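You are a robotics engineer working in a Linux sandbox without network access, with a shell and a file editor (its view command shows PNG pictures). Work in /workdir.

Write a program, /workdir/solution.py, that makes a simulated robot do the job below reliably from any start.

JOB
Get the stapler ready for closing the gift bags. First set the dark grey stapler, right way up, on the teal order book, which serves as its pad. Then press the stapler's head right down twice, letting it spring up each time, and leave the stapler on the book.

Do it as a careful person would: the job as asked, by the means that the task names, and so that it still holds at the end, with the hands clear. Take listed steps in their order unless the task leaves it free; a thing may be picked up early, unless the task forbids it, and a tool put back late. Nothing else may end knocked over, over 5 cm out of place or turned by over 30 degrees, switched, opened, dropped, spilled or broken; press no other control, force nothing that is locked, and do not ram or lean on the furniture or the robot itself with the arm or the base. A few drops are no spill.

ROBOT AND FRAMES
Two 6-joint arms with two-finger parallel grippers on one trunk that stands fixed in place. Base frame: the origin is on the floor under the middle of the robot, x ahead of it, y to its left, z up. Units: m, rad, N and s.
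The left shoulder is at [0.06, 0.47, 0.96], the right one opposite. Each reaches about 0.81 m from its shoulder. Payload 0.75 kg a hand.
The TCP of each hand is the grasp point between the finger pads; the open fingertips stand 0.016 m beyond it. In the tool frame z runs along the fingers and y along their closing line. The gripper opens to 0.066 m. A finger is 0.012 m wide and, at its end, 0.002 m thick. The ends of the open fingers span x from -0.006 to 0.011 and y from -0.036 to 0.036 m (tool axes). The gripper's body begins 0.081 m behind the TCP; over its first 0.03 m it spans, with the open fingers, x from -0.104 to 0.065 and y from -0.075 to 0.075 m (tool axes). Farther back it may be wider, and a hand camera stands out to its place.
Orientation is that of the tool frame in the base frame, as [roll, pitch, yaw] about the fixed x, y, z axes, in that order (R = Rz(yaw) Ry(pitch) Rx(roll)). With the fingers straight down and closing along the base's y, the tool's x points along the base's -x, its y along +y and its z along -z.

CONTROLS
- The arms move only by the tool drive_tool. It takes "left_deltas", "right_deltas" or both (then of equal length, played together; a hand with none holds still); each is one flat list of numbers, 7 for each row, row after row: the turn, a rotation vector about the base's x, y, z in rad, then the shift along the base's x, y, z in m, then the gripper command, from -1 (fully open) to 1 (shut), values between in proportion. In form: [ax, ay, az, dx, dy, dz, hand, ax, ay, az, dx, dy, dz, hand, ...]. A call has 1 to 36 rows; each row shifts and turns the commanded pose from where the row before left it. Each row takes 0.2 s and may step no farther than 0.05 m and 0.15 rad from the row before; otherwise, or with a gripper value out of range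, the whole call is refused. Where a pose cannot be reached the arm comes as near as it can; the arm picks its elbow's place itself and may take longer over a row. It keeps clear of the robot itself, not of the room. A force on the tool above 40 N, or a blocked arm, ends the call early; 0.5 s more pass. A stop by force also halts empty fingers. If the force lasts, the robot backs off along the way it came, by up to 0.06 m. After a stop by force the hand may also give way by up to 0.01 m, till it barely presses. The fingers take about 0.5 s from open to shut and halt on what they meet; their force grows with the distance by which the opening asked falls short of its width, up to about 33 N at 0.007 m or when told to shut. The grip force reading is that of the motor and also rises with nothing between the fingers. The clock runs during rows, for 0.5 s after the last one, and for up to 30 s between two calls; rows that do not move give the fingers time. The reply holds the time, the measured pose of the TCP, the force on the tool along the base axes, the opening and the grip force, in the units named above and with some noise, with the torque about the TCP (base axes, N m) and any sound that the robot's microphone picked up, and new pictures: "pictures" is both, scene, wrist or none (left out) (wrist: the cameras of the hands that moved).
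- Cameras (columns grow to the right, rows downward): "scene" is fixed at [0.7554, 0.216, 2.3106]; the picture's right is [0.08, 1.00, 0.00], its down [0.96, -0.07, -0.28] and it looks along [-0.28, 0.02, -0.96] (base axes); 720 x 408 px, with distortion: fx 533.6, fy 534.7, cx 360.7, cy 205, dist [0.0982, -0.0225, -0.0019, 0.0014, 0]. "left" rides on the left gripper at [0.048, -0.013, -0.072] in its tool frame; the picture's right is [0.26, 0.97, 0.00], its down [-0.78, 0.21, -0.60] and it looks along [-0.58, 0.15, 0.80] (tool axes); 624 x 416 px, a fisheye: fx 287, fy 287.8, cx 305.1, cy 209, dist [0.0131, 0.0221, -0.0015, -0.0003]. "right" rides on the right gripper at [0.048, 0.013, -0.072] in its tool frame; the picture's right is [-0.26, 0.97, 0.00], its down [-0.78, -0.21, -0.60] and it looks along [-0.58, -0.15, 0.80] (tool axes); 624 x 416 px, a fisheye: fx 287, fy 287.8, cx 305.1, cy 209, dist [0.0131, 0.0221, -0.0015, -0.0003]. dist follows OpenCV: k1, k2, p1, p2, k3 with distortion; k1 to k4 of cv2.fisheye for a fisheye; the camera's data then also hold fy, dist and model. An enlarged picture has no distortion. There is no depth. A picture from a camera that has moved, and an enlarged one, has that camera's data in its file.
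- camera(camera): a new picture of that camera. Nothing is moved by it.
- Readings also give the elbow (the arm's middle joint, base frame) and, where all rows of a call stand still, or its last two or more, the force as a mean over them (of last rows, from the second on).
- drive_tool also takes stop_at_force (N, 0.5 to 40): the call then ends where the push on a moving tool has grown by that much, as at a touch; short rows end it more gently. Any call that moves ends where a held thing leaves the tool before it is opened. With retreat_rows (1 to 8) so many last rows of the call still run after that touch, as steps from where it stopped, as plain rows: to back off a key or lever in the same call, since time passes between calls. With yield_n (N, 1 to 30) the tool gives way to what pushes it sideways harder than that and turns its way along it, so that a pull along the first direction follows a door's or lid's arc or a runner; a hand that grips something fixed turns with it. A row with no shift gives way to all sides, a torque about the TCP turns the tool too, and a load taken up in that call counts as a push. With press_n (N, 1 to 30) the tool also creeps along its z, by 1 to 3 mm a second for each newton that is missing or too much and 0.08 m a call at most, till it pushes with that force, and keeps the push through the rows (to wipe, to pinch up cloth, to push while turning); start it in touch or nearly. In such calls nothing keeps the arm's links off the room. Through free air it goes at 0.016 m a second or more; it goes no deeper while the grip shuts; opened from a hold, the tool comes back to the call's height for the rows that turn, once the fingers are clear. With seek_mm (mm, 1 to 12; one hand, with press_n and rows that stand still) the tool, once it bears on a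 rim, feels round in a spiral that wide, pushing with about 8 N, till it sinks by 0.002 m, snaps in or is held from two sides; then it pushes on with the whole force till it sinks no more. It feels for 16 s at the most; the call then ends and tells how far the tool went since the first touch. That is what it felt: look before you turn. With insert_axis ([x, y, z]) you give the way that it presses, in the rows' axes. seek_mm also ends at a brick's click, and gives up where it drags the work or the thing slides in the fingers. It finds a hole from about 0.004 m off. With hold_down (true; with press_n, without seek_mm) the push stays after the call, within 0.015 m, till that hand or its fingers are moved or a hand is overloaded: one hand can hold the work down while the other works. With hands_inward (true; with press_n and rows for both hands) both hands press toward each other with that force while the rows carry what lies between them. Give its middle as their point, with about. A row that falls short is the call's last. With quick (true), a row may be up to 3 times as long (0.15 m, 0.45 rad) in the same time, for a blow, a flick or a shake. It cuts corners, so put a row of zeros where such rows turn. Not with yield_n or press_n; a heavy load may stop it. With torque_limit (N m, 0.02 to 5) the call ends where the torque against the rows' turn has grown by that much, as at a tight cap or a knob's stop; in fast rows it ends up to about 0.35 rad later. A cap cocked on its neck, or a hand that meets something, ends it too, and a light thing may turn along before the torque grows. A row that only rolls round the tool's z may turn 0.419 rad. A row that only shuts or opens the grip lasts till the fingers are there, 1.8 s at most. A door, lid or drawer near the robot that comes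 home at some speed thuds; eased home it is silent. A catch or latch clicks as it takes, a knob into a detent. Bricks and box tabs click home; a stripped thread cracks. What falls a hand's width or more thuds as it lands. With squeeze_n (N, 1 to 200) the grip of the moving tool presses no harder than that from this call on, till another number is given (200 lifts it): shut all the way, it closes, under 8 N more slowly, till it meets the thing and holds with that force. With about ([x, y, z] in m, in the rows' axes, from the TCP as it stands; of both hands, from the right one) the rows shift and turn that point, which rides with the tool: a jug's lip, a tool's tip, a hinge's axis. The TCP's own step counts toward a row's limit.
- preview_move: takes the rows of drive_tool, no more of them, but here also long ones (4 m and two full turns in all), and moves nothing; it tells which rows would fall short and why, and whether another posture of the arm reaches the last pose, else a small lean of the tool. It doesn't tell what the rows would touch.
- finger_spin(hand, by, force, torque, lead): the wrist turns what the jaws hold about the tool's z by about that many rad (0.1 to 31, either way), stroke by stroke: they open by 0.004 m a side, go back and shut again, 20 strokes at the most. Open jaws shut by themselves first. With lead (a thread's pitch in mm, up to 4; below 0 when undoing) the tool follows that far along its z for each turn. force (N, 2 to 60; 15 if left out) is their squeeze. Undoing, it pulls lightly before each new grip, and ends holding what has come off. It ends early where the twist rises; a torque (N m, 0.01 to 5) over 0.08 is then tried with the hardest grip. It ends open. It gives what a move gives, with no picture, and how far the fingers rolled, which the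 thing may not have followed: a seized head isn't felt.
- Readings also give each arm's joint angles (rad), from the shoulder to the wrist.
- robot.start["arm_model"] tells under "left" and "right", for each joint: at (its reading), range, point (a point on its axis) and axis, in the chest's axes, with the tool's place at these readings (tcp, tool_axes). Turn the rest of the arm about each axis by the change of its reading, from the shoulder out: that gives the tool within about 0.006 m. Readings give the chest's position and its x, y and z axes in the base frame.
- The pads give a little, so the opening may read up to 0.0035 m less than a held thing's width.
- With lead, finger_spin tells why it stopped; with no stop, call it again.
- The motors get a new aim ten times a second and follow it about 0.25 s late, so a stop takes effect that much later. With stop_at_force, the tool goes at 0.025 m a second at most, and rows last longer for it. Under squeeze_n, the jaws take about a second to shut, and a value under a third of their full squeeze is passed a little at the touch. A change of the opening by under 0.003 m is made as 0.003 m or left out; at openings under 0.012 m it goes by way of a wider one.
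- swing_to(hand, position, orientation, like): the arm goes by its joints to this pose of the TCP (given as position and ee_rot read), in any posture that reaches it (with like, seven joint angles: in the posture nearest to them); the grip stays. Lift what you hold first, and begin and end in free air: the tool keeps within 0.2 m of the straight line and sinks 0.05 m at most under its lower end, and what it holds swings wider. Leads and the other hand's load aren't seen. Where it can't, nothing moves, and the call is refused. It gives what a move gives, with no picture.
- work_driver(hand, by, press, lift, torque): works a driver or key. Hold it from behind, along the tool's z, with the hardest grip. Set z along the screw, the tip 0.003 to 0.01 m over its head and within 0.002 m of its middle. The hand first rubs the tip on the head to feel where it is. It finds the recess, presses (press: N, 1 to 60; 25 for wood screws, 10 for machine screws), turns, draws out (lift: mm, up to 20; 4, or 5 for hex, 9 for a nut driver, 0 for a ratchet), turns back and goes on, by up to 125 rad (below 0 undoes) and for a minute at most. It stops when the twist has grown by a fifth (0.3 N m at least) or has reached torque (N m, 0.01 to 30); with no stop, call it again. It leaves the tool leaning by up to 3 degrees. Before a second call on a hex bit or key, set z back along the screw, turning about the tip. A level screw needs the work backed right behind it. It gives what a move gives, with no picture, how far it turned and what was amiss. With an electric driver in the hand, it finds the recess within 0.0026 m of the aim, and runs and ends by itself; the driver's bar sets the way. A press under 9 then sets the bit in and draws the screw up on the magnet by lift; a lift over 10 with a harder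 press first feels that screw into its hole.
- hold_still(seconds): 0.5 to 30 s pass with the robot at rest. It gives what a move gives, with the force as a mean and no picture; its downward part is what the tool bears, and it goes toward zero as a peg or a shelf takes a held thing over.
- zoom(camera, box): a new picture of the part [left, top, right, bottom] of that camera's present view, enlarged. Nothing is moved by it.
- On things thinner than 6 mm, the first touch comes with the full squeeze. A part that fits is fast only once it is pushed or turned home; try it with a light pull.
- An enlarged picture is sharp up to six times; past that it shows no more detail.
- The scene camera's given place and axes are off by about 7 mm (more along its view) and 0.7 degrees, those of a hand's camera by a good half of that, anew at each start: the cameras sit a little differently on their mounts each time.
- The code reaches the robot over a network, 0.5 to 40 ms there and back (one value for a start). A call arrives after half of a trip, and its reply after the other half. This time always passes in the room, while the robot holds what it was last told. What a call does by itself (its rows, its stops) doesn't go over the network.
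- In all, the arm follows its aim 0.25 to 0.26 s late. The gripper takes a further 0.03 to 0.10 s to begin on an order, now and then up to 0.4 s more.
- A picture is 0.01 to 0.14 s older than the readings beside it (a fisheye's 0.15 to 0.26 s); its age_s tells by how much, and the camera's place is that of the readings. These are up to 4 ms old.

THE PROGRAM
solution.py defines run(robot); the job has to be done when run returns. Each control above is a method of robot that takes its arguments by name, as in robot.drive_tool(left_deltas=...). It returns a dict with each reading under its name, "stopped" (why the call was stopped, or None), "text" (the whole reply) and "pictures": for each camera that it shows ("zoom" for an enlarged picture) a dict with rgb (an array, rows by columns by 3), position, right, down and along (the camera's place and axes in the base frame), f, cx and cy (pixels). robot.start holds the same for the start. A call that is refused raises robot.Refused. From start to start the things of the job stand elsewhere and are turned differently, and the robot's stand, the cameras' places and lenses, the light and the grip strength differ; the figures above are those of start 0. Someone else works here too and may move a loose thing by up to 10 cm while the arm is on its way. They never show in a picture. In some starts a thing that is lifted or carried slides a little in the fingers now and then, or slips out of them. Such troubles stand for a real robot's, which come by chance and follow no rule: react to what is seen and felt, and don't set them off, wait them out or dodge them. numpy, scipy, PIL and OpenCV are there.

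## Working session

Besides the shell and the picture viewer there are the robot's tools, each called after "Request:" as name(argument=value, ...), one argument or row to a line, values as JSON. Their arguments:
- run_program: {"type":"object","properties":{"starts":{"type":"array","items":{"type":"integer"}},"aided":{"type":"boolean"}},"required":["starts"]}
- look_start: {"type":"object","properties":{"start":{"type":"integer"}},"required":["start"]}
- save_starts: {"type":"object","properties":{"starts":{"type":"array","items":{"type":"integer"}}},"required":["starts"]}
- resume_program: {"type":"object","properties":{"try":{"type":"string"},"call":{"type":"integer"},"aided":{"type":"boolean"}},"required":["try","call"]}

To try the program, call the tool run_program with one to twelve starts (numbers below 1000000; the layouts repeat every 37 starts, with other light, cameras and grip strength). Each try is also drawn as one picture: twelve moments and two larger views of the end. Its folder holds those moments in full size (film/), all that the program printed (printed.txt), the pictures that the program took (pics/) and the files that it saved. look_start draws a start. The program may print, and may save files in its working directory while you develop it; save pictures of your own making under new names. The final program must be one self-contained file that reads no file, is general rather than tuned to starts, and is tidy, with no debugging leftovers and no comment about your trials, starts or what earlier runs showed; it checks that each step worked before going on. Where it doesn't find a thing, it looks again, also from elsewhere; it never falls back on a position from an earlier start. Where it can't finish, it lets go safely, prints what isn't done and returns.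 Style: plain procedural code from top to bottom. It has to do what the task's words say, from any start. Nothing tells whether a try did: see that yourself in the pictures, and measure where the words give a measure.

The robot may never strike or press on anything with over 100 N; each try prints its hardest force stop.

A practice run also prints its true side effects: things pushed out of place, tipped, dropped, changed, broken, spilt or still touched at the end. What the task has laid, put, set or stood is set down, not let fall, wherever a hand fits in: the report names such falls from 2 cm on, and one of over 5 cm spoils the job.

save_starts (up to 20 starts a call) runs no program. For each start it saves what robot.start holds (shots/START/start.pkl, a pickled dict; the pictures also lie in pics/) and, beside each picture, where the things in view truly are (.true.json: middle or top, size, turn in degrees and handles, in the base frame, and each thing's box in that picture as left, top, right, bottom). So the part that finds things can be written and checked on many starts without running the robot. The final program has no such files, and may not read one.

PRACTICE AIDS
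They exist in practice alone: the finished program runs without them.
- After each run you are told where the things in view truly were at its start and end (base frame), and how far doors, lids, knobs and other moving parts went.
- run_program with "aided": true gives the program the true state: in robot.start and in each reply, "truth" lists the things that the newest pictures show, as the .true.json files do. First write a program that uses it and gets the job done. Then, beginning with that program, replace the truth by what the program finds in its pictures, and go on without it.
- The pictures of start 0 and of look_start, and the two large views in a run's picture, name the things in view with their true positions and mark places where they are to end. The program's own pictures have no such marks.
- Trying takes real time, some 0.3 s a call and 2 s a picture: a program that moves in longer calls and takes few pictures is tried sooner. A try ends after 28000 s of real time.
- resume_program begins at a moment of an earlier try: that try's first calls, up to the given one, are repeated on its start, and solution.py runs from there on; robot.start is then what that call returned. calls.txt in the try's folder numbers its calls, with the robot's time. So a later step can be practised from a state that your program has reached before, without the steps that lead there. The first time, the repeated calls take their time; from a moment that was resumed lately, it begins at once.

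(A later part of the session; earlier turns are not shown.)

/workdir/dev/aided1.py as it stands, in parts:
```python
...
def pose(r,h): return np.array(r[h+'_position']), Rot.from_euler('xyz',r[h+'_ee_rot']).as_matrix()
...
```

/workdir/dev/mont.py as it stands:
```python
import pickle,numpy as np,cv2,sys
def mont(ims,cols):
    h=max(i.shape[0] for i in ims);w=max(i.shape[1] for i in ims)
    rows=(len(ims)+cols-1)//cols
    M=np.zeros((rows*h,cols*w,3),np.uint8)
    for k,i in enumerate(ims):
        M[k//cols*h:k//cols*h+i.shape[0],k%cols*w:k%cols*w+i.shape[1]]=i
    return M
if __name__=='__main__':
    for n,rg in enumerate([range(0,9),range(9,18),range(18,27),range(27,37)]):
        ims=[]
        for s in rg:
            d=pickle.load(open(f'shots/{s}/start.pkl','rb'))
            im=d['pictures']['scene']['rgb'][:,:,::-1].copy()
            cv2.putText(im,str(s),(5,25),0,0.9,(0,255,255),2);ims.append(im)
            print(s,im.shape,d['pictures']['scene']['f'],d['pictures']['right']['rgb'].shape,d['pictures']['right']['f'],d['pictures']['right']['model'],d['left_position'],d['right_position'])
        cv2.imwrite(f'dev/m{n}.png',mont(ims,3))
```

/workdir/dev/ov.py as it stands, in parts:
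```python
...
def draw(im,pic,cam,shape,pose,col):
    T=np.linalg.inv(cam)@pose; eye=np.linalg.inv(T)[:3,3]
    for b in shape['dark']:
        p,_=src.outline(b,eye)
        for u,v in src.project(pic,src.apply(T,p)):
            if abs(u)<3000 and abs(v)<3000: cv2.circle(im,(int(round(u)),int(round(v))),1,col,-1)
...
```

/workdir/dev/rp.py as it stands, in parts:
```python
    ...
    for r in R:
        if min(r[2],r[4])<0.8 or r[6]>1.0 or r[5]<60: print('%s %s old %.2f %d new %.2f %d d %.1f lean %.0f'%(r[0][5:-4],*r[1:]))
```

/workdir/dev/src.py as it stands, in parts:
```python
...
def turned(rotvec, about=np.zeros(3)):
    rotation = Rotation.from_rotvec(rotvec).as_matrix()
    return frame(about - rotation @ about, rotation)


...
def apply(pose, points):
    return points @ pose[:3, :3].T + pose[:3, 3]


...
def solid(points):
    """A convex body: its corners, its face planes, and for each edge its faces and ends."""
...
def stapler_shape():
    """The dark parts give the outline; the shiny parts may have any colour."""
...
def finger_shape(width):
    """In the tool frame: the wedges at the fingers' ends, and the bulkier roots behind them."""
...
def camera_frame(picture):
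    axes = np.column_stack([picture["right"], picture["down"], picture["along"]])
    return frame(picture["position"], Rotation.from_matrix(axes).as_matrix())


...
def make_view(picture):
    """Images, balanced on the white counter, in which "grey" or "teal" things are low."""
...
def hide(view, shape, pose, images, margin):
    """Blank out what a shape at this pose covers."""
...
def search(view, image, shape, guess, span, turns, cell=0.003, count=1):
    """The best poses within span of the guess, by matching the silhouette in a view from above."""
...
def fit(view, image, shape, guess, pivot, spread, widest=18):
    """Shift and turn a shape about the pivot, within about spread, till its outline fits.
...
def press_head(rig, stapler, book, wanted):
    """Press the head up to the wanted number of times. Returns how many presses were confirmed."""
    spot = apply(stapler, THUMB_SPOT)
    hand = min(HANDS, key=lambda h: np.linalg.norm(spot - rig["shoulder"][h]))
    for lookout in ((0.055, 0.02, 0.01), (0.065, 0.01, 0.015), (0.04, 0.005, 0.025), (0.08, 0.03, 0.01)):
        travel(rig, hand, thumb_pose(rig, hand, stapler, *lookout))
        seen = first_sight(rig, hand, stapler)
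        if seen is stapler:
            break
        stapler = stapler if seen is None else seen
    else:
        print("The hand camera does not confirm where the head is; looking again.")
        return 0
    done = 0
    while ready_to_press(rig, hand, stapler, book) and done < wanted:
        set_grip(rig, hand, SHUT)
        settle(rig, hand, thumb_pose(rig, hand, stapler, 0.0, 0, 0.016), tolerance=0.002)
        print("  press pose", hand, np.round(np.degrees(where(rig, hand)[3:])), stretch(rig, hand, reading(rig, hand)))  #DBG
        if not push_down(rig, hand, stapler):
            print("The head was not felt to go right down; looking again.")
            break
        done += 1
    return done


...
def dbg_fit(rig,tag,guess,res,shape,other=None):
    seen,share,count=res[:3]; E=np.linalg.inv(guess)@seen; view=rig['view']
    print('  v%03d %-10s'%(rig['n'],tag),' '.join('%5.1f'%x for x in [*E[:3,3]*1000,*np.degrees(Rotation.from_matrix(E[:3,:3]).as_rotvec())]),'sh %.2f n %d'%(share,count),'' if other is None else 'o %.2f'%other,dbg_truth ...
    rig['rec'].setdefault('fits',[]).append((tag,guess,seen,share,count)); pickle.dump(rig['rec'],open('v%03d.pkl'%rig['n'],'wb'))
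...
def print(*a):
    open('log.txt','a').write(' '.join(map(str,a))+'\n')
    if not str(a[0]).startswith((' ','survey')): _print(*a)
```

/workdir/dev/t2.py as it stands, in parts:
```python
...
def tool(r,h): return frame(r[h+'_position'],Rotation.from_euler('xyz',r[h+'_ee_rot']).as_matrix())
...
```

```bash
cd /workdir && for r in runs/020_*; do echo $r; grep -E "press pose|pressed" $r/log.txt | sed 's/  press pose//; s/  pressed//' | cut -c1-70 | paste - - ; done
```

```text
runs/020_start37
 right [22.  5.  4.] 0.5034702235390595	 sunk 13.2 give 0.01 went True touch 19.4
 right [22.  5.  2.] 0.5002572342062342	 sunk 14.1 give 0.02 went True touch 17.5
Done: the stapler stands on the book and its head was pressed twice.	
runs/020_start53
 right [-89. -24.  13.] 0.5144579184335507	 sunk 14.4 give 0.03 went True touch 14.9
 right [-89. -20.  15.] 0.5151571492060204	 sunk 29.6 give 0.56 went True touch 6.8
 right [-88. -21.  15.] 0.516667244386592	 sunk 27.7 give 0.39 went True touch 15.2
 right [-88. -26.  17.] 0.4949610702165944	 sunk 15.5 give 0.04 went True touch 11.6
Done: the stapler stands on the book and its head was pressed twice.	
runs/020_start59
 right [-17.   8.  28.] 0.4991236549900582	 sunk 17.3 give 0.00 went True touch 11.7
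 right [-17.  14.  27.] 0.5002602130716863	 sunk 17.1 give 0.09 went True touch 15.4
Done: the stapler stands on the book and its head was pressed twice.	
runs/020_start61
 right [51. 26.  0.] 0.49883746597847684	 sunk 17.3 give 0.00 went True touch 13.6
 right [51. 26. -0.] 0.5032893736358173	 sunk 17.7 give 0.02 went True touch 15.1
Done: the stapler stands on the book and its head was pressed twice.	
runs/020_start62
Not done: the head was pressed right down 0 of 2 times.	
runs/020_start63
 right [-94. -29.  29.] 0.5488034961315138	 sunk 14.6 give 0.04 went True touch 20.1
 right [-94. -29.  26.] 0.5481293557943473	 sunk 17.2 give 0.00 went True touch 16.6
Done: the stapler stands on the book and its head was pressed twice.	
runs/020_start65
 right [-89.  -6.   4.] 0.4943478771695553	 sunk 15.0 give 0.04 went True touch 18.1
 right [-89.  -6.   2.] 0.4947418822140259	 sunk 13.2 give 0.09 went True touch 19.7
Done: the stapler stands on the book and its head was pressed twice.	
runs/020_start67
 right [-97. -29.  11.] 0.49722960447146425	 sunk 20.0 give 0.16 went True touch 19.8
 right [-97. -24.  13.] 0.49666737111588216	 sunk 17.1 give 0.15 went True touch 14.8
Done: the stapler stands on the book and its head was pressed twice.	
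runs/020_start70
 right [174. -24. -25.] 0.545369400716322	 sunk 25.2 give 0.00 went True touch 11.7
 right [174. -24. -25.] 0.5452153270074325	 sunk 16.5 give 0.01 went True touch 23.0
Done: the stapler stands on the book and its head was pressed twice.	
runs/020_start71
 left [-20.  26. -13.] 0.5004125896214757	 sunk 17.6 give 0.03 went True touch 22.8
 left [-20.  22. -13.] 0.5014118365313239	 sunk 17.9 give 0.01 went True touch 16.9
Done: the stapler stands on the book and its head was pressed twice.	
runs/020_start72
 right [111.  10. -21.] 0.4984475581598646	 sunk 16.7 give 0.05 went True touch 14.5
 right [111.  10. -19.] 0.5007166028118644	 sunk 17.5 give 0.13 went True touch 14.3
Done: the stapler stands on the book and its head was pressed twice.	
runs/020_start73
 right [ 94.  12. -15.] 0.5006744092313773	 sunk 16.4 give 0.03 went True touch 14.3
 right [ 94.  17. -11.] 0.500483710535503	 sunk 15.9 give 0.06 went True touch 12.5
Done: the stapler stands on the book and its head was pressed twice.	
```

```bash
cd /workdir && python3 - <<'E'
import cv2,sys,numpy as np
sys.path.insert(0,'dev')
from mont import mont
ims=[]
for n in ['128','142','146','154','232','299']:
    im=cv2.imread('runs/020_start53/pics/%s_right.png'%n)
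    im=(255*(im/255.)**0.6).astype(np.uint8)
    im=cv2.resize(im[60:360,150:500],None,fx=1.6,fy=1.6)
    cv2.putText(im,n,(5,15),0,0.6,(0,255,255),1); ims.append(im)
cv2.imwrite('dev/v.png',mont(ims,3))
E
```

```text
(no output)
```

View /workdir/dev/v.png

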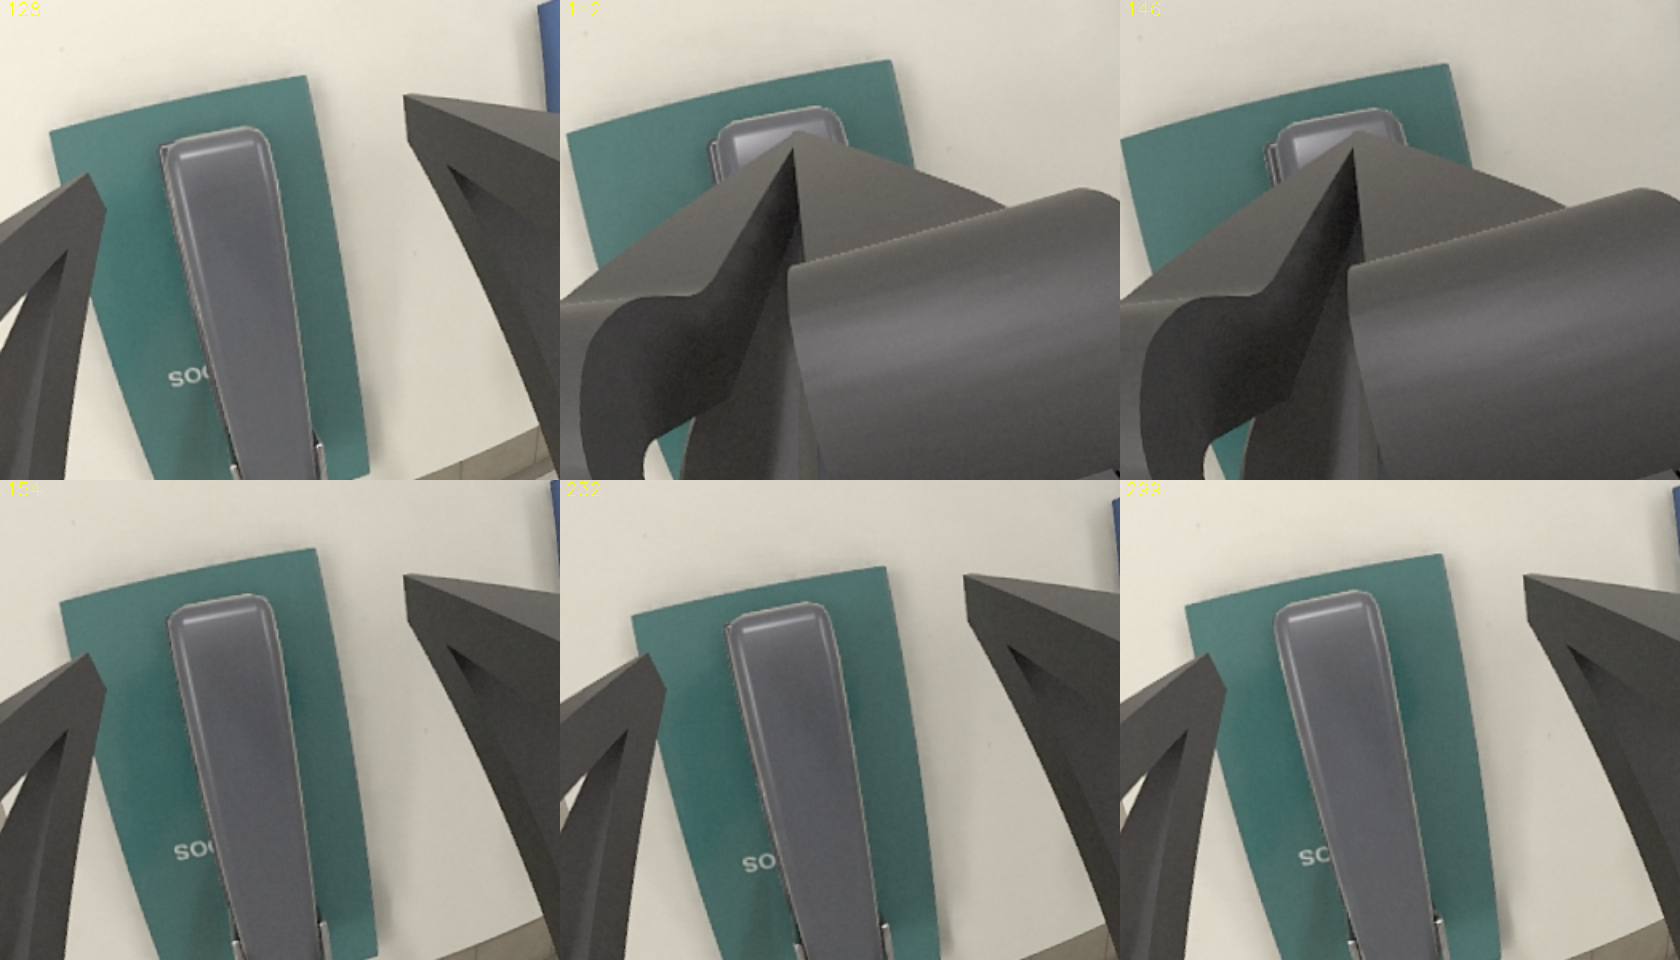

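```bash
cd /workdir && cat runs/020_start53/pics/142_right.json; echo; sed -n 138,147p runs/020_start53/calls.txt | cut -c1-200; python3 - <<'E'
import pickle
d=pickle.load(open('/workdir/runs/020_start53/v025.pkl','rb'))
print(d.keys()); print({k:v for k,v in d['picture'].items() if k!='rgb'}); print([t for t in d['truth'] if 'stapler' in t['name']])
E
```

```text
{"position": [0.4159, -0.0581, 1.0626], "right": [0.9736, -0.1882, 0.1293], "down": [-0.2104, -0.9597, 0.1866], "along": [0.0889, -0.2089, -0.9739], "f": 287.0, "cx": 305.1, "cy": 209.0, "fy": 287.8, "dist": [0.0131, 0.0221, -0.0015, -0.0003], "model": "fisheye", "age_s": 0.235}
138 135.7 s drive_tool
139 136.4 s drive_tool
140 137.1 s drive_tool
141 137.8 s drive_tool
142 138.6 s drive_tool
143 139.3 s drive_tool
144 140.0 s drive_tool
145 140.7 s drive_tool
146 141.4 s drive_tool
147 142.2 s drive_tool
dict_keys(['tag', 'picture', 'camera', 'truth', 'reply', 'where', 'bias', 'mount', 'fits'])
{'position': array([ 0.4154, -0.0542,  1.1032]), 'right': array([ 0.9735, -0.1853,  0.1345]), 'down': array([-0.2126, -0.9496,  0.2301]), 'along': array([ 0.0851, -0.2525, -0.9638]), 'f': 287.0, 'cx': 305.1, 'cy': 209.0, 'fy': 287.8, 'dist': array([ 0.0131,  0.0221, -0.0015, -0.0003]), 'model': 'fisheye', 'age_s': 0.239}
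[{'name': 'dark grey stapler', 'centre': [0.42, -0.126, 0.946], 'size': [0.038, 0.15, 0.035], 'yaw': 179.0, 'tilt': 0, 'foot_top_z': [0.929, 0.964]}, {'name': 'stapler head', 'centre': [0.42, -0.122, 0.961], 'moves': 'turns', 'axis': [-1.0, 0.02, 0.0], 'pivot': [0.418, -0.186, 0.948], 'now': -0.0, 'shut_open': [0.0, 8.0]}]
```

```bash
cd /workdir && cat > dev/tip.py <<'E'
import sys,glob,json,pickle,re,cv2,numpy as np
sys.path.insert(0,'dev')
import src
from mont import mont
from ov import draw
ims=[]
for run in sys.argv[1:]:
    P=[pickle.load(open(f,'rb')) for f in sorted(glob.glob(run+'/v*.pkl'))]
    P=[d for d in P if 'where' in d]
    known={tuple(np.round(d['picture']['position'],4)):d for d in P}
    pushes=[l for l in open(run+'/log.txt') if l.startswith('    push') and '([' in l]
    last=None;k=0;first=True
    for j in sorted(glob.glob(run+'/pics/*_[lr]*.json')):
        if '/000_' in j: continue
        pic=json.load(open(j)); key=tuple(np.round(pic['position'],4))
        if key in known: last=known[key]; first=True; continue
        l=pushes[k]; k+=1
        ang=float(re.search(r'\) (\S+) \(',l).group(1))
        if not first: continue
        first=False
        pic['rgb']=cv2.imread(j[:-4]+'png')[:,:,::-1]
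        view=src.make_view(pic)
        cam0=last['camera']; st=[f for f in last['fits'] if f[0]=='again'][0]
        cam=st[1]@np.linalg.inv(st[2])@cam0@np.linalg.inv(src.camera_frame(last['picture']))@view['camera']
        view['camera']=cam; tool=cam@np.linalg.inv(last['mount'])
        src.hide(view,src.finger_shape(0.0),tool,('grey','teal'),4)
        R=src.turned((0,np.radians(ang),0),np.array([-0.06,0,0.019]))
        sh=src.stapler_shape(); sh['dark'][1]=src.solid(src.apply(R,sh['dark'][1]['points'])); sh['shiny'][3]=src.solid(src.apply(R,sh['shiny'][3]['points']))
        f=src.fit(view,'grey',sh,st[1],tool[:3,3],np.array([.008,.008,.003,.01,.01,.02]),30)
        tips=np.array([(-0.001,0,0.016),(0.0088,0,0.016)])
        a=src.apply(np.linalg.inv(st[1]@R)@tool,tips)*1e3; b=src.apply(np.linalg.inv(f.pose@R)@tool,tips)*1e3
        print(run[5:],j[-14:-11],'ang',ang,'lean %.0f'%np.degrees(last['where'][4]),'read rear',a[0].round(1),'| seen rear',b[0].round(1),'front',b[1].round(1),'sh %.2f n %d'%(f.share,f.count))
        im=(255*(pic['rgb'][:,:,::-1]/255.)**0.6).astype(np.uint8).copy(); draw(im,pic,cam,sh,f.pose,(0,255,0))
        im=im[30:260,190:460].copy(); cv2.putText(im,run[14:]+' '+j[-14:-11],(5,15),0,0.5,(0,0,255),1); ims.append(im)
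cv2.imwrite('dev/v.png',mont(ims,6))
E
python3 dev/tip.py runs/020_start{37,53,59,61,63,65,67,70,71,72,73}
```

```text
020_start37 196 ang 8.0 lean 10 read rear [49.5  0.7 55. ] | seen rear [57.5 -0.2 54.8] front [67.3 -0.1 54.9] sh 0.97 n 65
020_start37 217 ang 6.9 lean 9 read rear [51.7  4.1 54.9] | seen rear [56.4  1.5 56.1] front [66.2  1.5 56.1] sh 0.96 n 66
020_start53 142 ang 7.6 lean -24 read rear [59.7 -4.1 57.6] | seen rear [55.7 -3.  55.7] front [63.7 -1.5 61.1] sh 0.94 n 33
020_start53 317 ang 7.1 lean -26 read rear [60.2 -1.1 58.2] | seen rear [55.9 -1.9 55.3] front [63.7 -0.1 61. ] sh 0.94 n 32
020_start59 084 ang 8.0 lean 10 read rear [50.3 -3.6 56.4] | seen rear [54.3  1.5 56.4] front [64.1  0.9 56.3] sh 0.99 n 71
020_start59 116 ang 8.0 lean 8 read rear [52.8 -4.1 56.7] | seen rear [56.1 -2.  56.8] front [65.8 -2.9 55.9] sh 0.99 n 70
020_start61 137 ang 7.7 lean 30 read rear [50.1  0.9 55.7] | seen rear [53.7 -0.3 57.7] front [62.7 -0.3 54. ] sh 0.99 n 117
020_start61 165 ang 7.3 lean 28 read rear [51.  -0.1 56.3] | seen rear [54.4 -0.7 57.5] front [63.4 -0.7 53.8] sh 0.99 n 117
020_start63 227 ang 8.0 lean -31 read rear [58.4 -5.5 52.1] | seen rear [57.5 -4.2 53.5] front [62.6  2.2 58.9] sh 0.97 n 37
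020_start63 260 ang 8.0 lean -33 read rear [59.  -4.5 51.9] | seen rear [61.8 -4.  53.8] front [66.8  2.3 59.4] sh 0.97 n 28
020_start65 213 ang 8.0 lean -9 read rear [55.7  0.1 54.5] | seen rear [54.  -0.1 55.3] front [63.4  1.  57.9] sh 0.98 n 52
020_start65 234 ang 7.8 lean -6 read rear [54.8  1.1 54.1] | seen rear [53.1  0.1 55.7] front [62.4  1.2 58.4] sh 0.98 n 49
020_start67 148 ang 6.0 lean -24 read rear [60.3 -2.8 47.8] | seen rear [65.1 -2.6 48.9] front [70.   3.3 55. ] sh 0.96 n 22
020_start67 186 ang 8.0 lean -26 read rear [60.3 -7.  52.9] | seen rear [63.2 -6.9 54.2] front [68.3 -0.6 59.7] sh 0.97 n 28
020_start70 081 ang 8.0 lean -28 read rear [63.5  4.6 47.7] | seen rear [63.5  4.6 47.7] front [71.5  2.7 52.9] sh 0.00 n 0
020_start70 111 ang 8.0 lean -24 read rear [71.1 -0.6 46.6] | seen rear [71.1 -0.6 46.6] front [79.1 -2.7 51.9] sh 0.00 n 0
020_start71 /14 ang 8.0 lean 26 read rear [47.   2.6 47.6] | seen rear [53.4 -2.4 54.5] front [62.5 -1.2 51.2] sh 0.78 n 61
020_start71 /16 ang 8.0 lean 29 read rear [49.5  2.  52.1] | seen rear [54.1 -4.4 55.7] front [63.5 -3.4 53. ] sh 0.89 n 77
020_start72 100 ang 5.6 lean 12 read rear [53.3  5.2 55.8] | seen rear [55.7 -0.1 55.4] front [65.5  0.4 54.6] sh 0.99 n 74
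020_start72 132 ang 6.0 lean 16 read rear [52.7  5.1 55.8] | seen rear [52.9  0.5 55.3] front [62.7  1.1 54.5] sh 0.99 n 76
020_start73 132 ang 7.2 lean 17 read rear [53.1  4.5 56.3] | seen rear [55.   1.3 56.6] front [64.7  1.8 55.5] sh 0.99 n 77
020_start73 162 ang 6.6 lean 16 read rear [53.9  3.5 57.7] | seen rear [56.3  2.3 57. ] front [65.9  2.8 55. ] sh 0.99 n 84
```

View /workdir/dev/v.png

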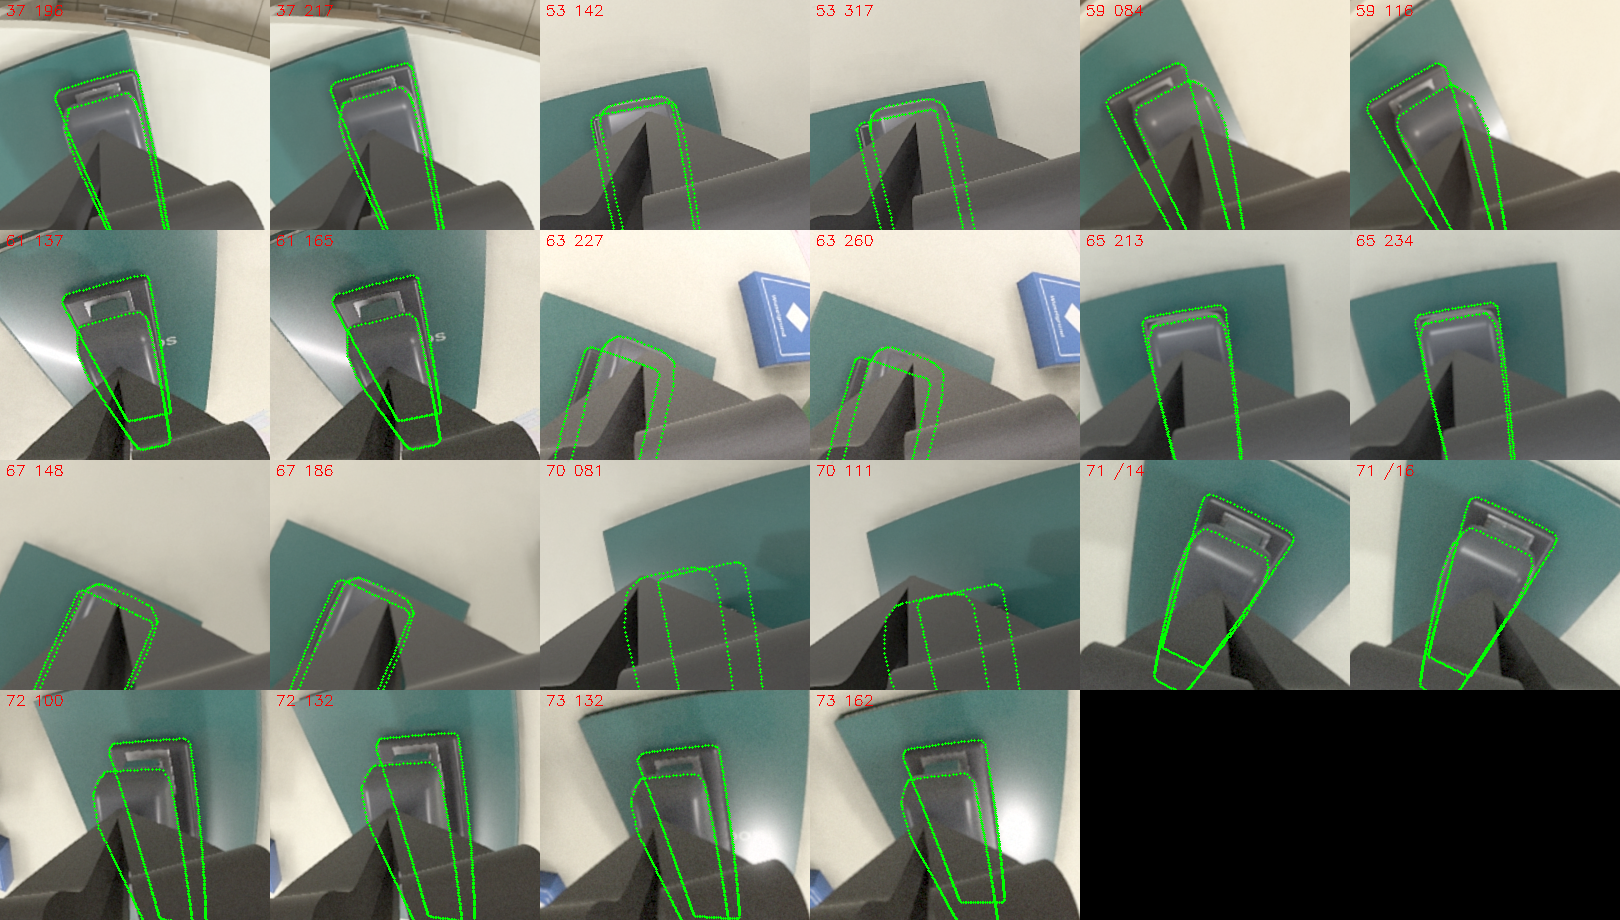

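```bash
cd /workdir && grep -n "PRESS_STRETCHES =\|THUMB_SPOT =" dev/src_v*.py; cut -c1-200 runs/020_start62/log.txt | head -60; cat runs/020_start62/printed.txt | head -20
```

```text
dev/src_v1.py:23:THUMB_SPOT = np.array([0.056, 0.0, 0.054])
dev/src_v2.py:23:THUMB_SPOT = np.array([0.056, 0.0, 0.054])  # in the stapler's frame: x towards its nose, z up
dev/src_v3.py:24:THUMB_SPOT = np.array([0.056, 0.0, 0.054])  # in the stapler's frame: x towards its nose, z up
dev/src_v4.py:24:THUMB_SPOT = np.array([0.058, 0.0, 0.054])  # in the stapler's frame: x towards its nose, z up
  v002 scene grey  -2.5   3.0 -13.5  -2.6   0.3 -177.8 sh 0.99 n 181 o 0.28 
  v003 scene teal  -1.4   0.1 -12.2  -0.4  -0.5   2.2 sh 1.00 n 392 o 0.00 
survey margin -135.0 ([0.454, 0.102, 0.937], -77.0, 0, 0.92) -0.0 ([0.458, -0.066], -57.0) 6.3
  plan direct 2.81 ('right', (3.141592653589793, np.float64(0.6108652381980153), 0)) 2218
  plan relay 1.33 ('left', (3.141592653589793, np.float64(0.17453292519943295), 0)) [0.3925     0.0625     0.92       3.92699082]
  v004 first      -18.7   6.7  -6.4  -2.5  -3.0  -0.6 sh 0.99 n 192 o 0.89 
  v005 again        2.1   0.0   1.2   1.1  -0.4  -0.2 sh 0.99 n 164  
  v006 again       -0.4  -1.4  -1.8  -1.2   0.2  -0.1 sh 0.98 n 123  
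  v007 again        2.3  -0.6   2.2  -0.3  -0.5   0.6 sh 0.93 n 70  
  grasp err [ 1.7 -0.  -2.1 -0.3  0.8 -0.4] [12. 11. -0.] 0.563
  v008 held         2.3   1.0   1.1   2.7   0.8  -0.3 sh 0.99 n 77  ([0.454, 0.103, 0.969], -77.0, 1, 0.951) -0.0 ([0.458, -0.066], -57.0)
  v009 held         1.3   0.1   0.2   0.3   0.4  -0.1 sh 0.99 n 76  ([0.416, 0.052, 0.968], -44.0, 4, 0.947) -0.0 ([0.458, -0.066], -57.0)
    lower h 25.2 [8.8, -11.4, 4.6]
    lower h 15.5 [11.0, -16.2, 4.8]
    lower h 9.6 [12.1, -15.9, 5.0]
    lower h 3.1 [19.3, -25.5, 9.8]
    lower h 3.2 [16.8, -23.3, 12.4]
  placed ([0.416, 0.053, 0.938], -44.0, 3, 0.92) -0.0 ([0.458, -0.066], -57.0) 0.0274
  v012 scene grey  -2.5   3.8 -15.4  -2.0   1.2 -174.5 sh 1.00 n 212 o 0.16 
  v013 scene teal  -1.4   0.1 -12.2  -0.4  -0.5   2.2 sh 0.99 n 391 o 0.00 
survey margin -105.3 ([0.417, 0.052, 0.937], -44.0, 0, 0.92) -0.0 ([0.458, -0.066], -57.0) 45.6
  plan direct 0.35 ('right', (3.141592653589793, np.float64(0.6108652381980153), 0)) 2204
  plan relay 1.26 ('left', (0, np.float64(0.17453292519943295), 0)) [0.3675    0.0625    0.92      4.1887902]
  v014 first       -7.8  25.6  -4.7   1.1  -1.7   2.3 sh 0.93 n 219 o 1.21 
  v015 again        0.2  -4.3  -0.0  -0.1  -0.0   4.0 sh 0.39 n 67  
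The stapler could not be taken where it had been seen; looking again.
  v017 scene grey  -1.8   5.3 -17.3   0.8  -2.1 178.8 sh 0.98 n 206 o 0.74 
  v018 scene teal  -1.4   0.1 -12.3  -0.4  -0.5   2.2 sh 1.00 n 392 o 0.00 
survey margin -137.1 ([0.373, 0.057, 0.937], -41.0, 0, 0.92) -0.0 ([0.458, -0.066], -57.0) 62.1
  plan direct 0.25 ('right', (3.141592653589793, np.float64(0.4886921905584123), 0)) 2124
  plan relay 1.02 ('left', (0, np.float64(0.0), 0)) [0.355      0.0875     0.92       4.45058959]
  v019 first       -5.7  26.4  -5.7   0.6  -1.9   2.4 sh 0.94 n 218 o 1.23 
  v020 again        2.9  -1.5  -0.2   0.0   0.1   0.5 sh 0.99 n 158  
  v021 again        0.5  -0.6  -0.1  -0.2   0.0  -0.1 sh 0.99 n 147  
  v022 again        4.6  -0.2   1.3   0.1   0.1   0.4 sh 0.99 n 111  
  grasp err [ 2.9  2.3 -2.8 -0.3 -0.2 -0.1] [48. 28. -0.] 0.551
  v023 held         0.7   0.7   0.8   0.9  -0.4   0.0 sh 0.99 n 73  ([0.375, 0.057, 0.965], -40.0, 0, 0.947) -0.0 ([0.458, -0.066], -57.0)
  !! 83.5 ['stopped in row 3 (right hand): the held thing left the tool; the commanded pose is now the measured one'] stopped in row 3 (right hand): the held thing left the tool; the commanded pose is
The stapler slipped from the fingers; looking for it.
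  slipped ([0.416, -0.001, 0.937], -51.0, 0, 0.92) -0.0 ([0.458, -0.066], -57.0) 0.0
  v026 scene grey  -2.3   1.7 -17.1   1.8  -2.5 178.4 sh 0.90 n 178 o 0.85 
  v027 scene teal  -1.4  -1.1 -13.8   0.7   0.1   2.5 sh 1.00 n 392 o 0.00 
survey margin -53.6 ([0.415, -0.001, 0.937], -51.0, 0, 0.92) -0.0 ([0.458, -0.066], -57.0) 91.3
  plan direct 0.18 ('right', (3.141592653589793, np.float64(0.3490658503988659), 0)) 2300
  plan relay 1.10 ('right', (3.141592653589793, np.float64(0.4886921905584123), 0)) [0.38      0.05      0.92      4.1887902]
  v028 first      -10.0  25.0  -4.1   0.3  -2.4   2.2 sh 0.81 n 187 o 0.31 
  v029 again        3.3  -1.9  -1.2   0.1   0.2   0.7 sh 0.78 n 127  
  v030 again        0.4  -0.5  -0.4  -0.2   0.3   0.1 sh 0.85 n 125  
  v031 again       -0.2  -0.1  -0.4   0.3   0.2   0.4 sh 0.99 n 111  
  grasp err [ 0.4 -1.5 -0.5 -0.4  0.   0.5] [38. 20.  0.] 0.557
  v032 held         7.7   0.4  -7.8   0.2  -9.1  -0.7 sh 0.81 n 65  ([0.417, -0.002, 0.945], -52.0, 1, 0.927) -0.0 ([0.459, -0.067], -56.0)
  !! 112.4 ['stopped in row 3 (right hand): the held thing left the tool; the commanded pose is now the measured one'] stopped in row 3 (right hand): the held thing left the tool; the commanded pose i
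The stapler slipped from the fingers; looking for it.
  slipped ([0.453, -0.055, 0.945], -51.0, 60, 0.92) -0.0 ([0.483, -0.102], -55.0) 0.0
  v035 scene grey  -7.1 -11.0  -6.1  -2.4  -1.2 179.5 sh 0.53 n 100 o 0.27 
  v036 scene grey  -0.5  -3.4  -2.3  -0.2   0.2  -4.0 sh 0.50 n 111 o 0.04 
  v037 scene grey  -2.1   4.4  -2.0   1.9   0.2  -0.5 sh 0.57 n 112 o 0.20 
  v038 scene teal  -0.9  -1.2 -14.3   0.2  -0.2   4.4 sh 0.81 n 318 o 0.00 
  v039 scene teal -50.4  20.5 -14.2   0.3  -0.2 -15.6 sh 0.79 n 279 o 0.00 
  v040 scene teal  35.9 -10.0 -37.0   1.6   0.3  -1.7 sh 0.32 n 102 o 0.00 
The stapler could not be taken where it had been seen; looking again.
The stapler slipped from the fingers; looking for it.
The stapler slipped from the fingers; looking for it.
The stapler could not be taken where it had been seen; looking again.
The stapler could not be taken where it had been seen; looking again.
The stapler could not be taken where it had been seen; looking again.
The stapler could not be taken where it had been seen; looking again.
The stapler could not be taken where it had been seen; looking again.
The stapler could not be taken where it had been seen; looking again.
The stapler could not be taken where it had been seen; looking again.
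The stapler could not be taken where it had been seen; looking again.
Not done: the stapler is not seen to stand on the book.
Not done: the head was pressed right down 0 of 2 times.
```

View /workdir/runs/020_start62/film.png

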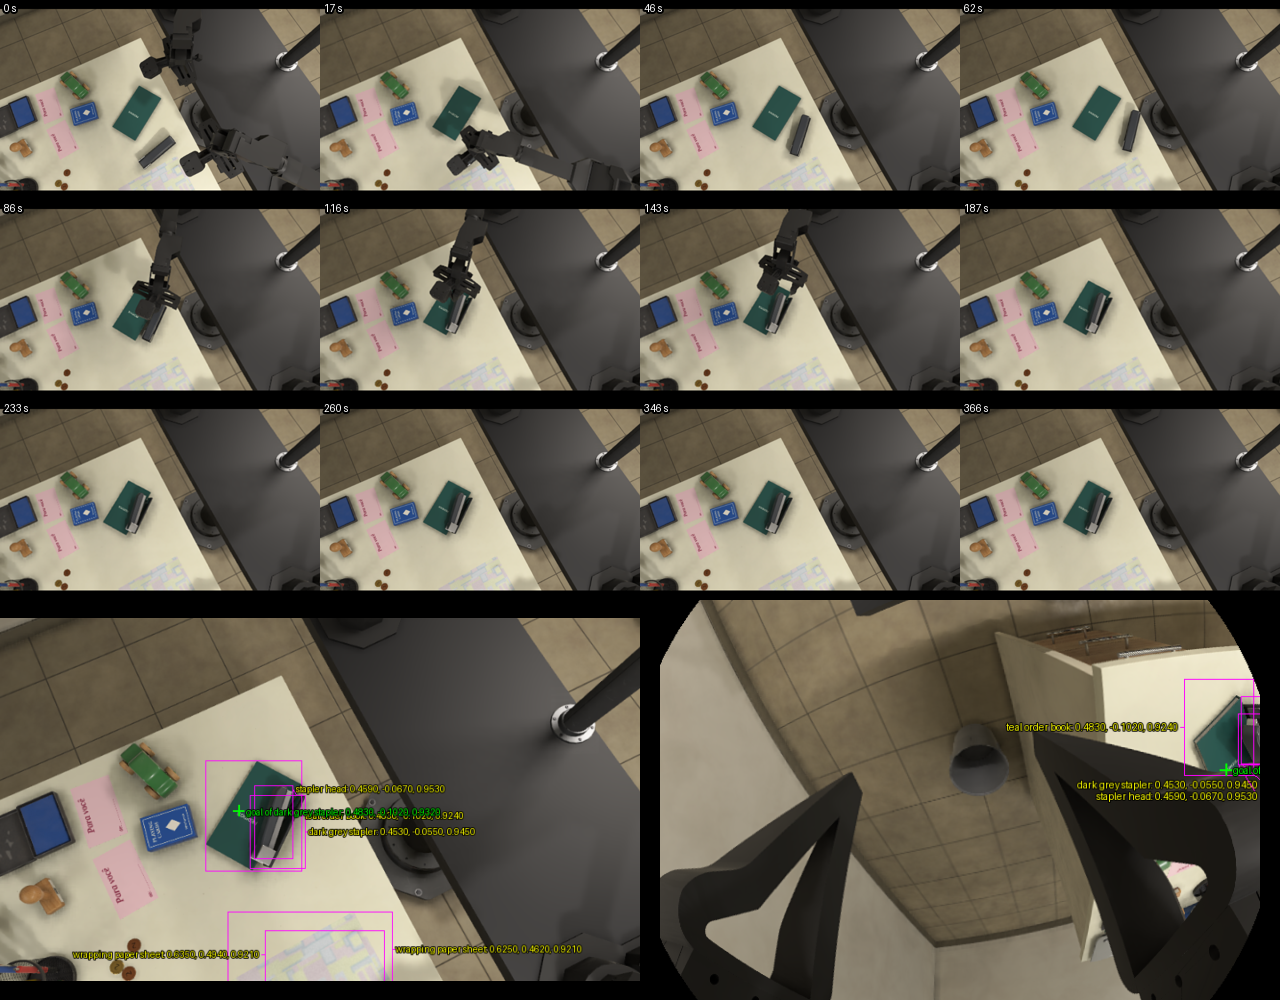

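```bash
cd /workdir && awk '$1>76 && $1<114' runs/020_start62/moves.txt | cut -c1-190; python3 dev/ov.py 3 020_start62 22 23 24 31 32 33
```

```text
78.0 right cmd [ 0.38   0.06   0.949  0.893  0.47  -0.024] err [-4.8 -2.8  0.   0.6 -0.8  0.7] F [-12.2, -20.4, 0.1] w 0.0281 str 0.553
78.9 right cmd [ 0.38   0.06   0.981  0.893  0.47  -0.024] err [ -4.7  -3.8 -10.3   0.7  -1.7   0.5] F [-11.7, -17.5, -8.0] w 0.0281 str 0.563
79.6 right cmd [ 0.38   0.061  0.991  0.892  0.486 -0.02 ] err [ -4.3  -3.  -14.7   0.7  -2.1   0.5] F [-8.7, -13.3, -8.7] w 0.0281 str 0.564
81.6 right cmd [ 0.401  0.03   0.992  0.82   0.489 -0.016] err [ -2.3   1.9 -23.6   0.9  -2.8   0.3] F [16.6, 25.8, 2.5] w 0.0295 str 0.554
83.5 right cmd [ 0.42  -0.006  1.002  0.743  0.505 -0.009] err [ -1.1   0.5 -17.9   0.9  -2.4   0.3] F [0.7, 0.1, -0.3] w 0.0 str 0.539
85.9 right cmd [ 0.401 -0.021  1.043  0.758  0.463 -0.003] err [  1.3   0.8 -18.1  -0.3  -1.7  -0.5] F [1.3, 0.8, -8.4] w 0.0 str 0.542
86.6 right cmd [ 0.4   -0.022  1.061  0.763  0.493  0.005] err [  1.7   2.9 -17.3  -0.   -1.8  -0.4] F [0.5, 0.8, -8.8] w 0.0 str 0.546
87.6 right cmd [ 0.401 -0.021  1.048  0.758  0.463 -0.003] err [ 0.6  2.  -5.   0.2 -0.2  0.1] F [9.9, 15.2, 7.2] w 0.0 str 0.545
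91.3 right cmd [ 0.27 -0.51  1.13  0.    0.    0.  ] err [ 0.6  3.9 10.  -0.1  0.3  0.5] F [-0.2, 2.0, -9.4] w 0.0659 str 0.435
96.1 right cmd [ 0.347 -0.025  1.049  0.67   0.349  0.   ] err [ 0.2 -2.4  8.3 -0.4  0.4  0.1] F [-8.2, -18.3, -7.6] w 0.0659 str 0.543
99.1 right cmd [ 0.397 -0.017  1.001  0.716  0.299 -0.007] err [-3.  -0.9  7.3 -0.2  0.6 -0.1] F [-14.1, -18.3, -6.1] w 0.0659 str 0.557
101.1 right cmd [ 0.413 -0.006  0.97   0.722  0.301 -0.006] err [-4.9 -0.2  6.4  0.1  0.2 -0. ] F [-14.8, -18.9, -3.8] w 0.0659 str 0.561
103.2 right cmd [ 0.421 -0.002  0.945  0.719  0.311 -0.004] err [-4.1  0.7 11.5  0.   0.7  0.1] F [2.8, 3.5, 5.3] w 0.0659 str 0.559
104.0 right cmd [ 0.421 -0.002  0.94   0.721  0.303 -0.006] err [-3.7 -0.1 11.2 -0.   1.   0.3] F [1.7, 4.2, 7.0] w 0.0659 str 0.557
107.0 right cmd [ 0.421 -0.002  0.94   0.721  0.303 -0.006] err [-3.8 -0.5 10.1  0.   0.9  0.4] F [-6.1, -6.4, 2.8] w 0.0281 str 0.556
107.9 right cmd [ 0.421 -0.002  0.972  0.721  0.303 -0.006] err [-4.4 -1.5  0.3 -0.  -0.1  0.1] F [-14.4, -18.1, -2.9] w 0.0287 str 0.567
108.7 right cmd [ 0.422 -0.001  0.981  0.722  0.321 -0.001] err [-3.5 -1.3 -2.6 -0.  -0.5 -0.2] F [-13.3, -17.6, -9.0] w 0.0283 str 0.569
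110.7 right cmd [ 0.442 -0.033  0.987  0.677  0.404  0.003] err [ -5.3   3.4 -14.8   0.1  -1.5   0.1] F [16.1, 22.2, 2.8] w 0.0284 str 0.544
112.4 right cmd [ 0.465 -0.07   1.005  0.629  0.506  0.002] err [  0.5   2.1 -11.1   0.   -1.4  -0. ] F [0.9, 1.1, 0.9] w 0.0 str 0.524
```

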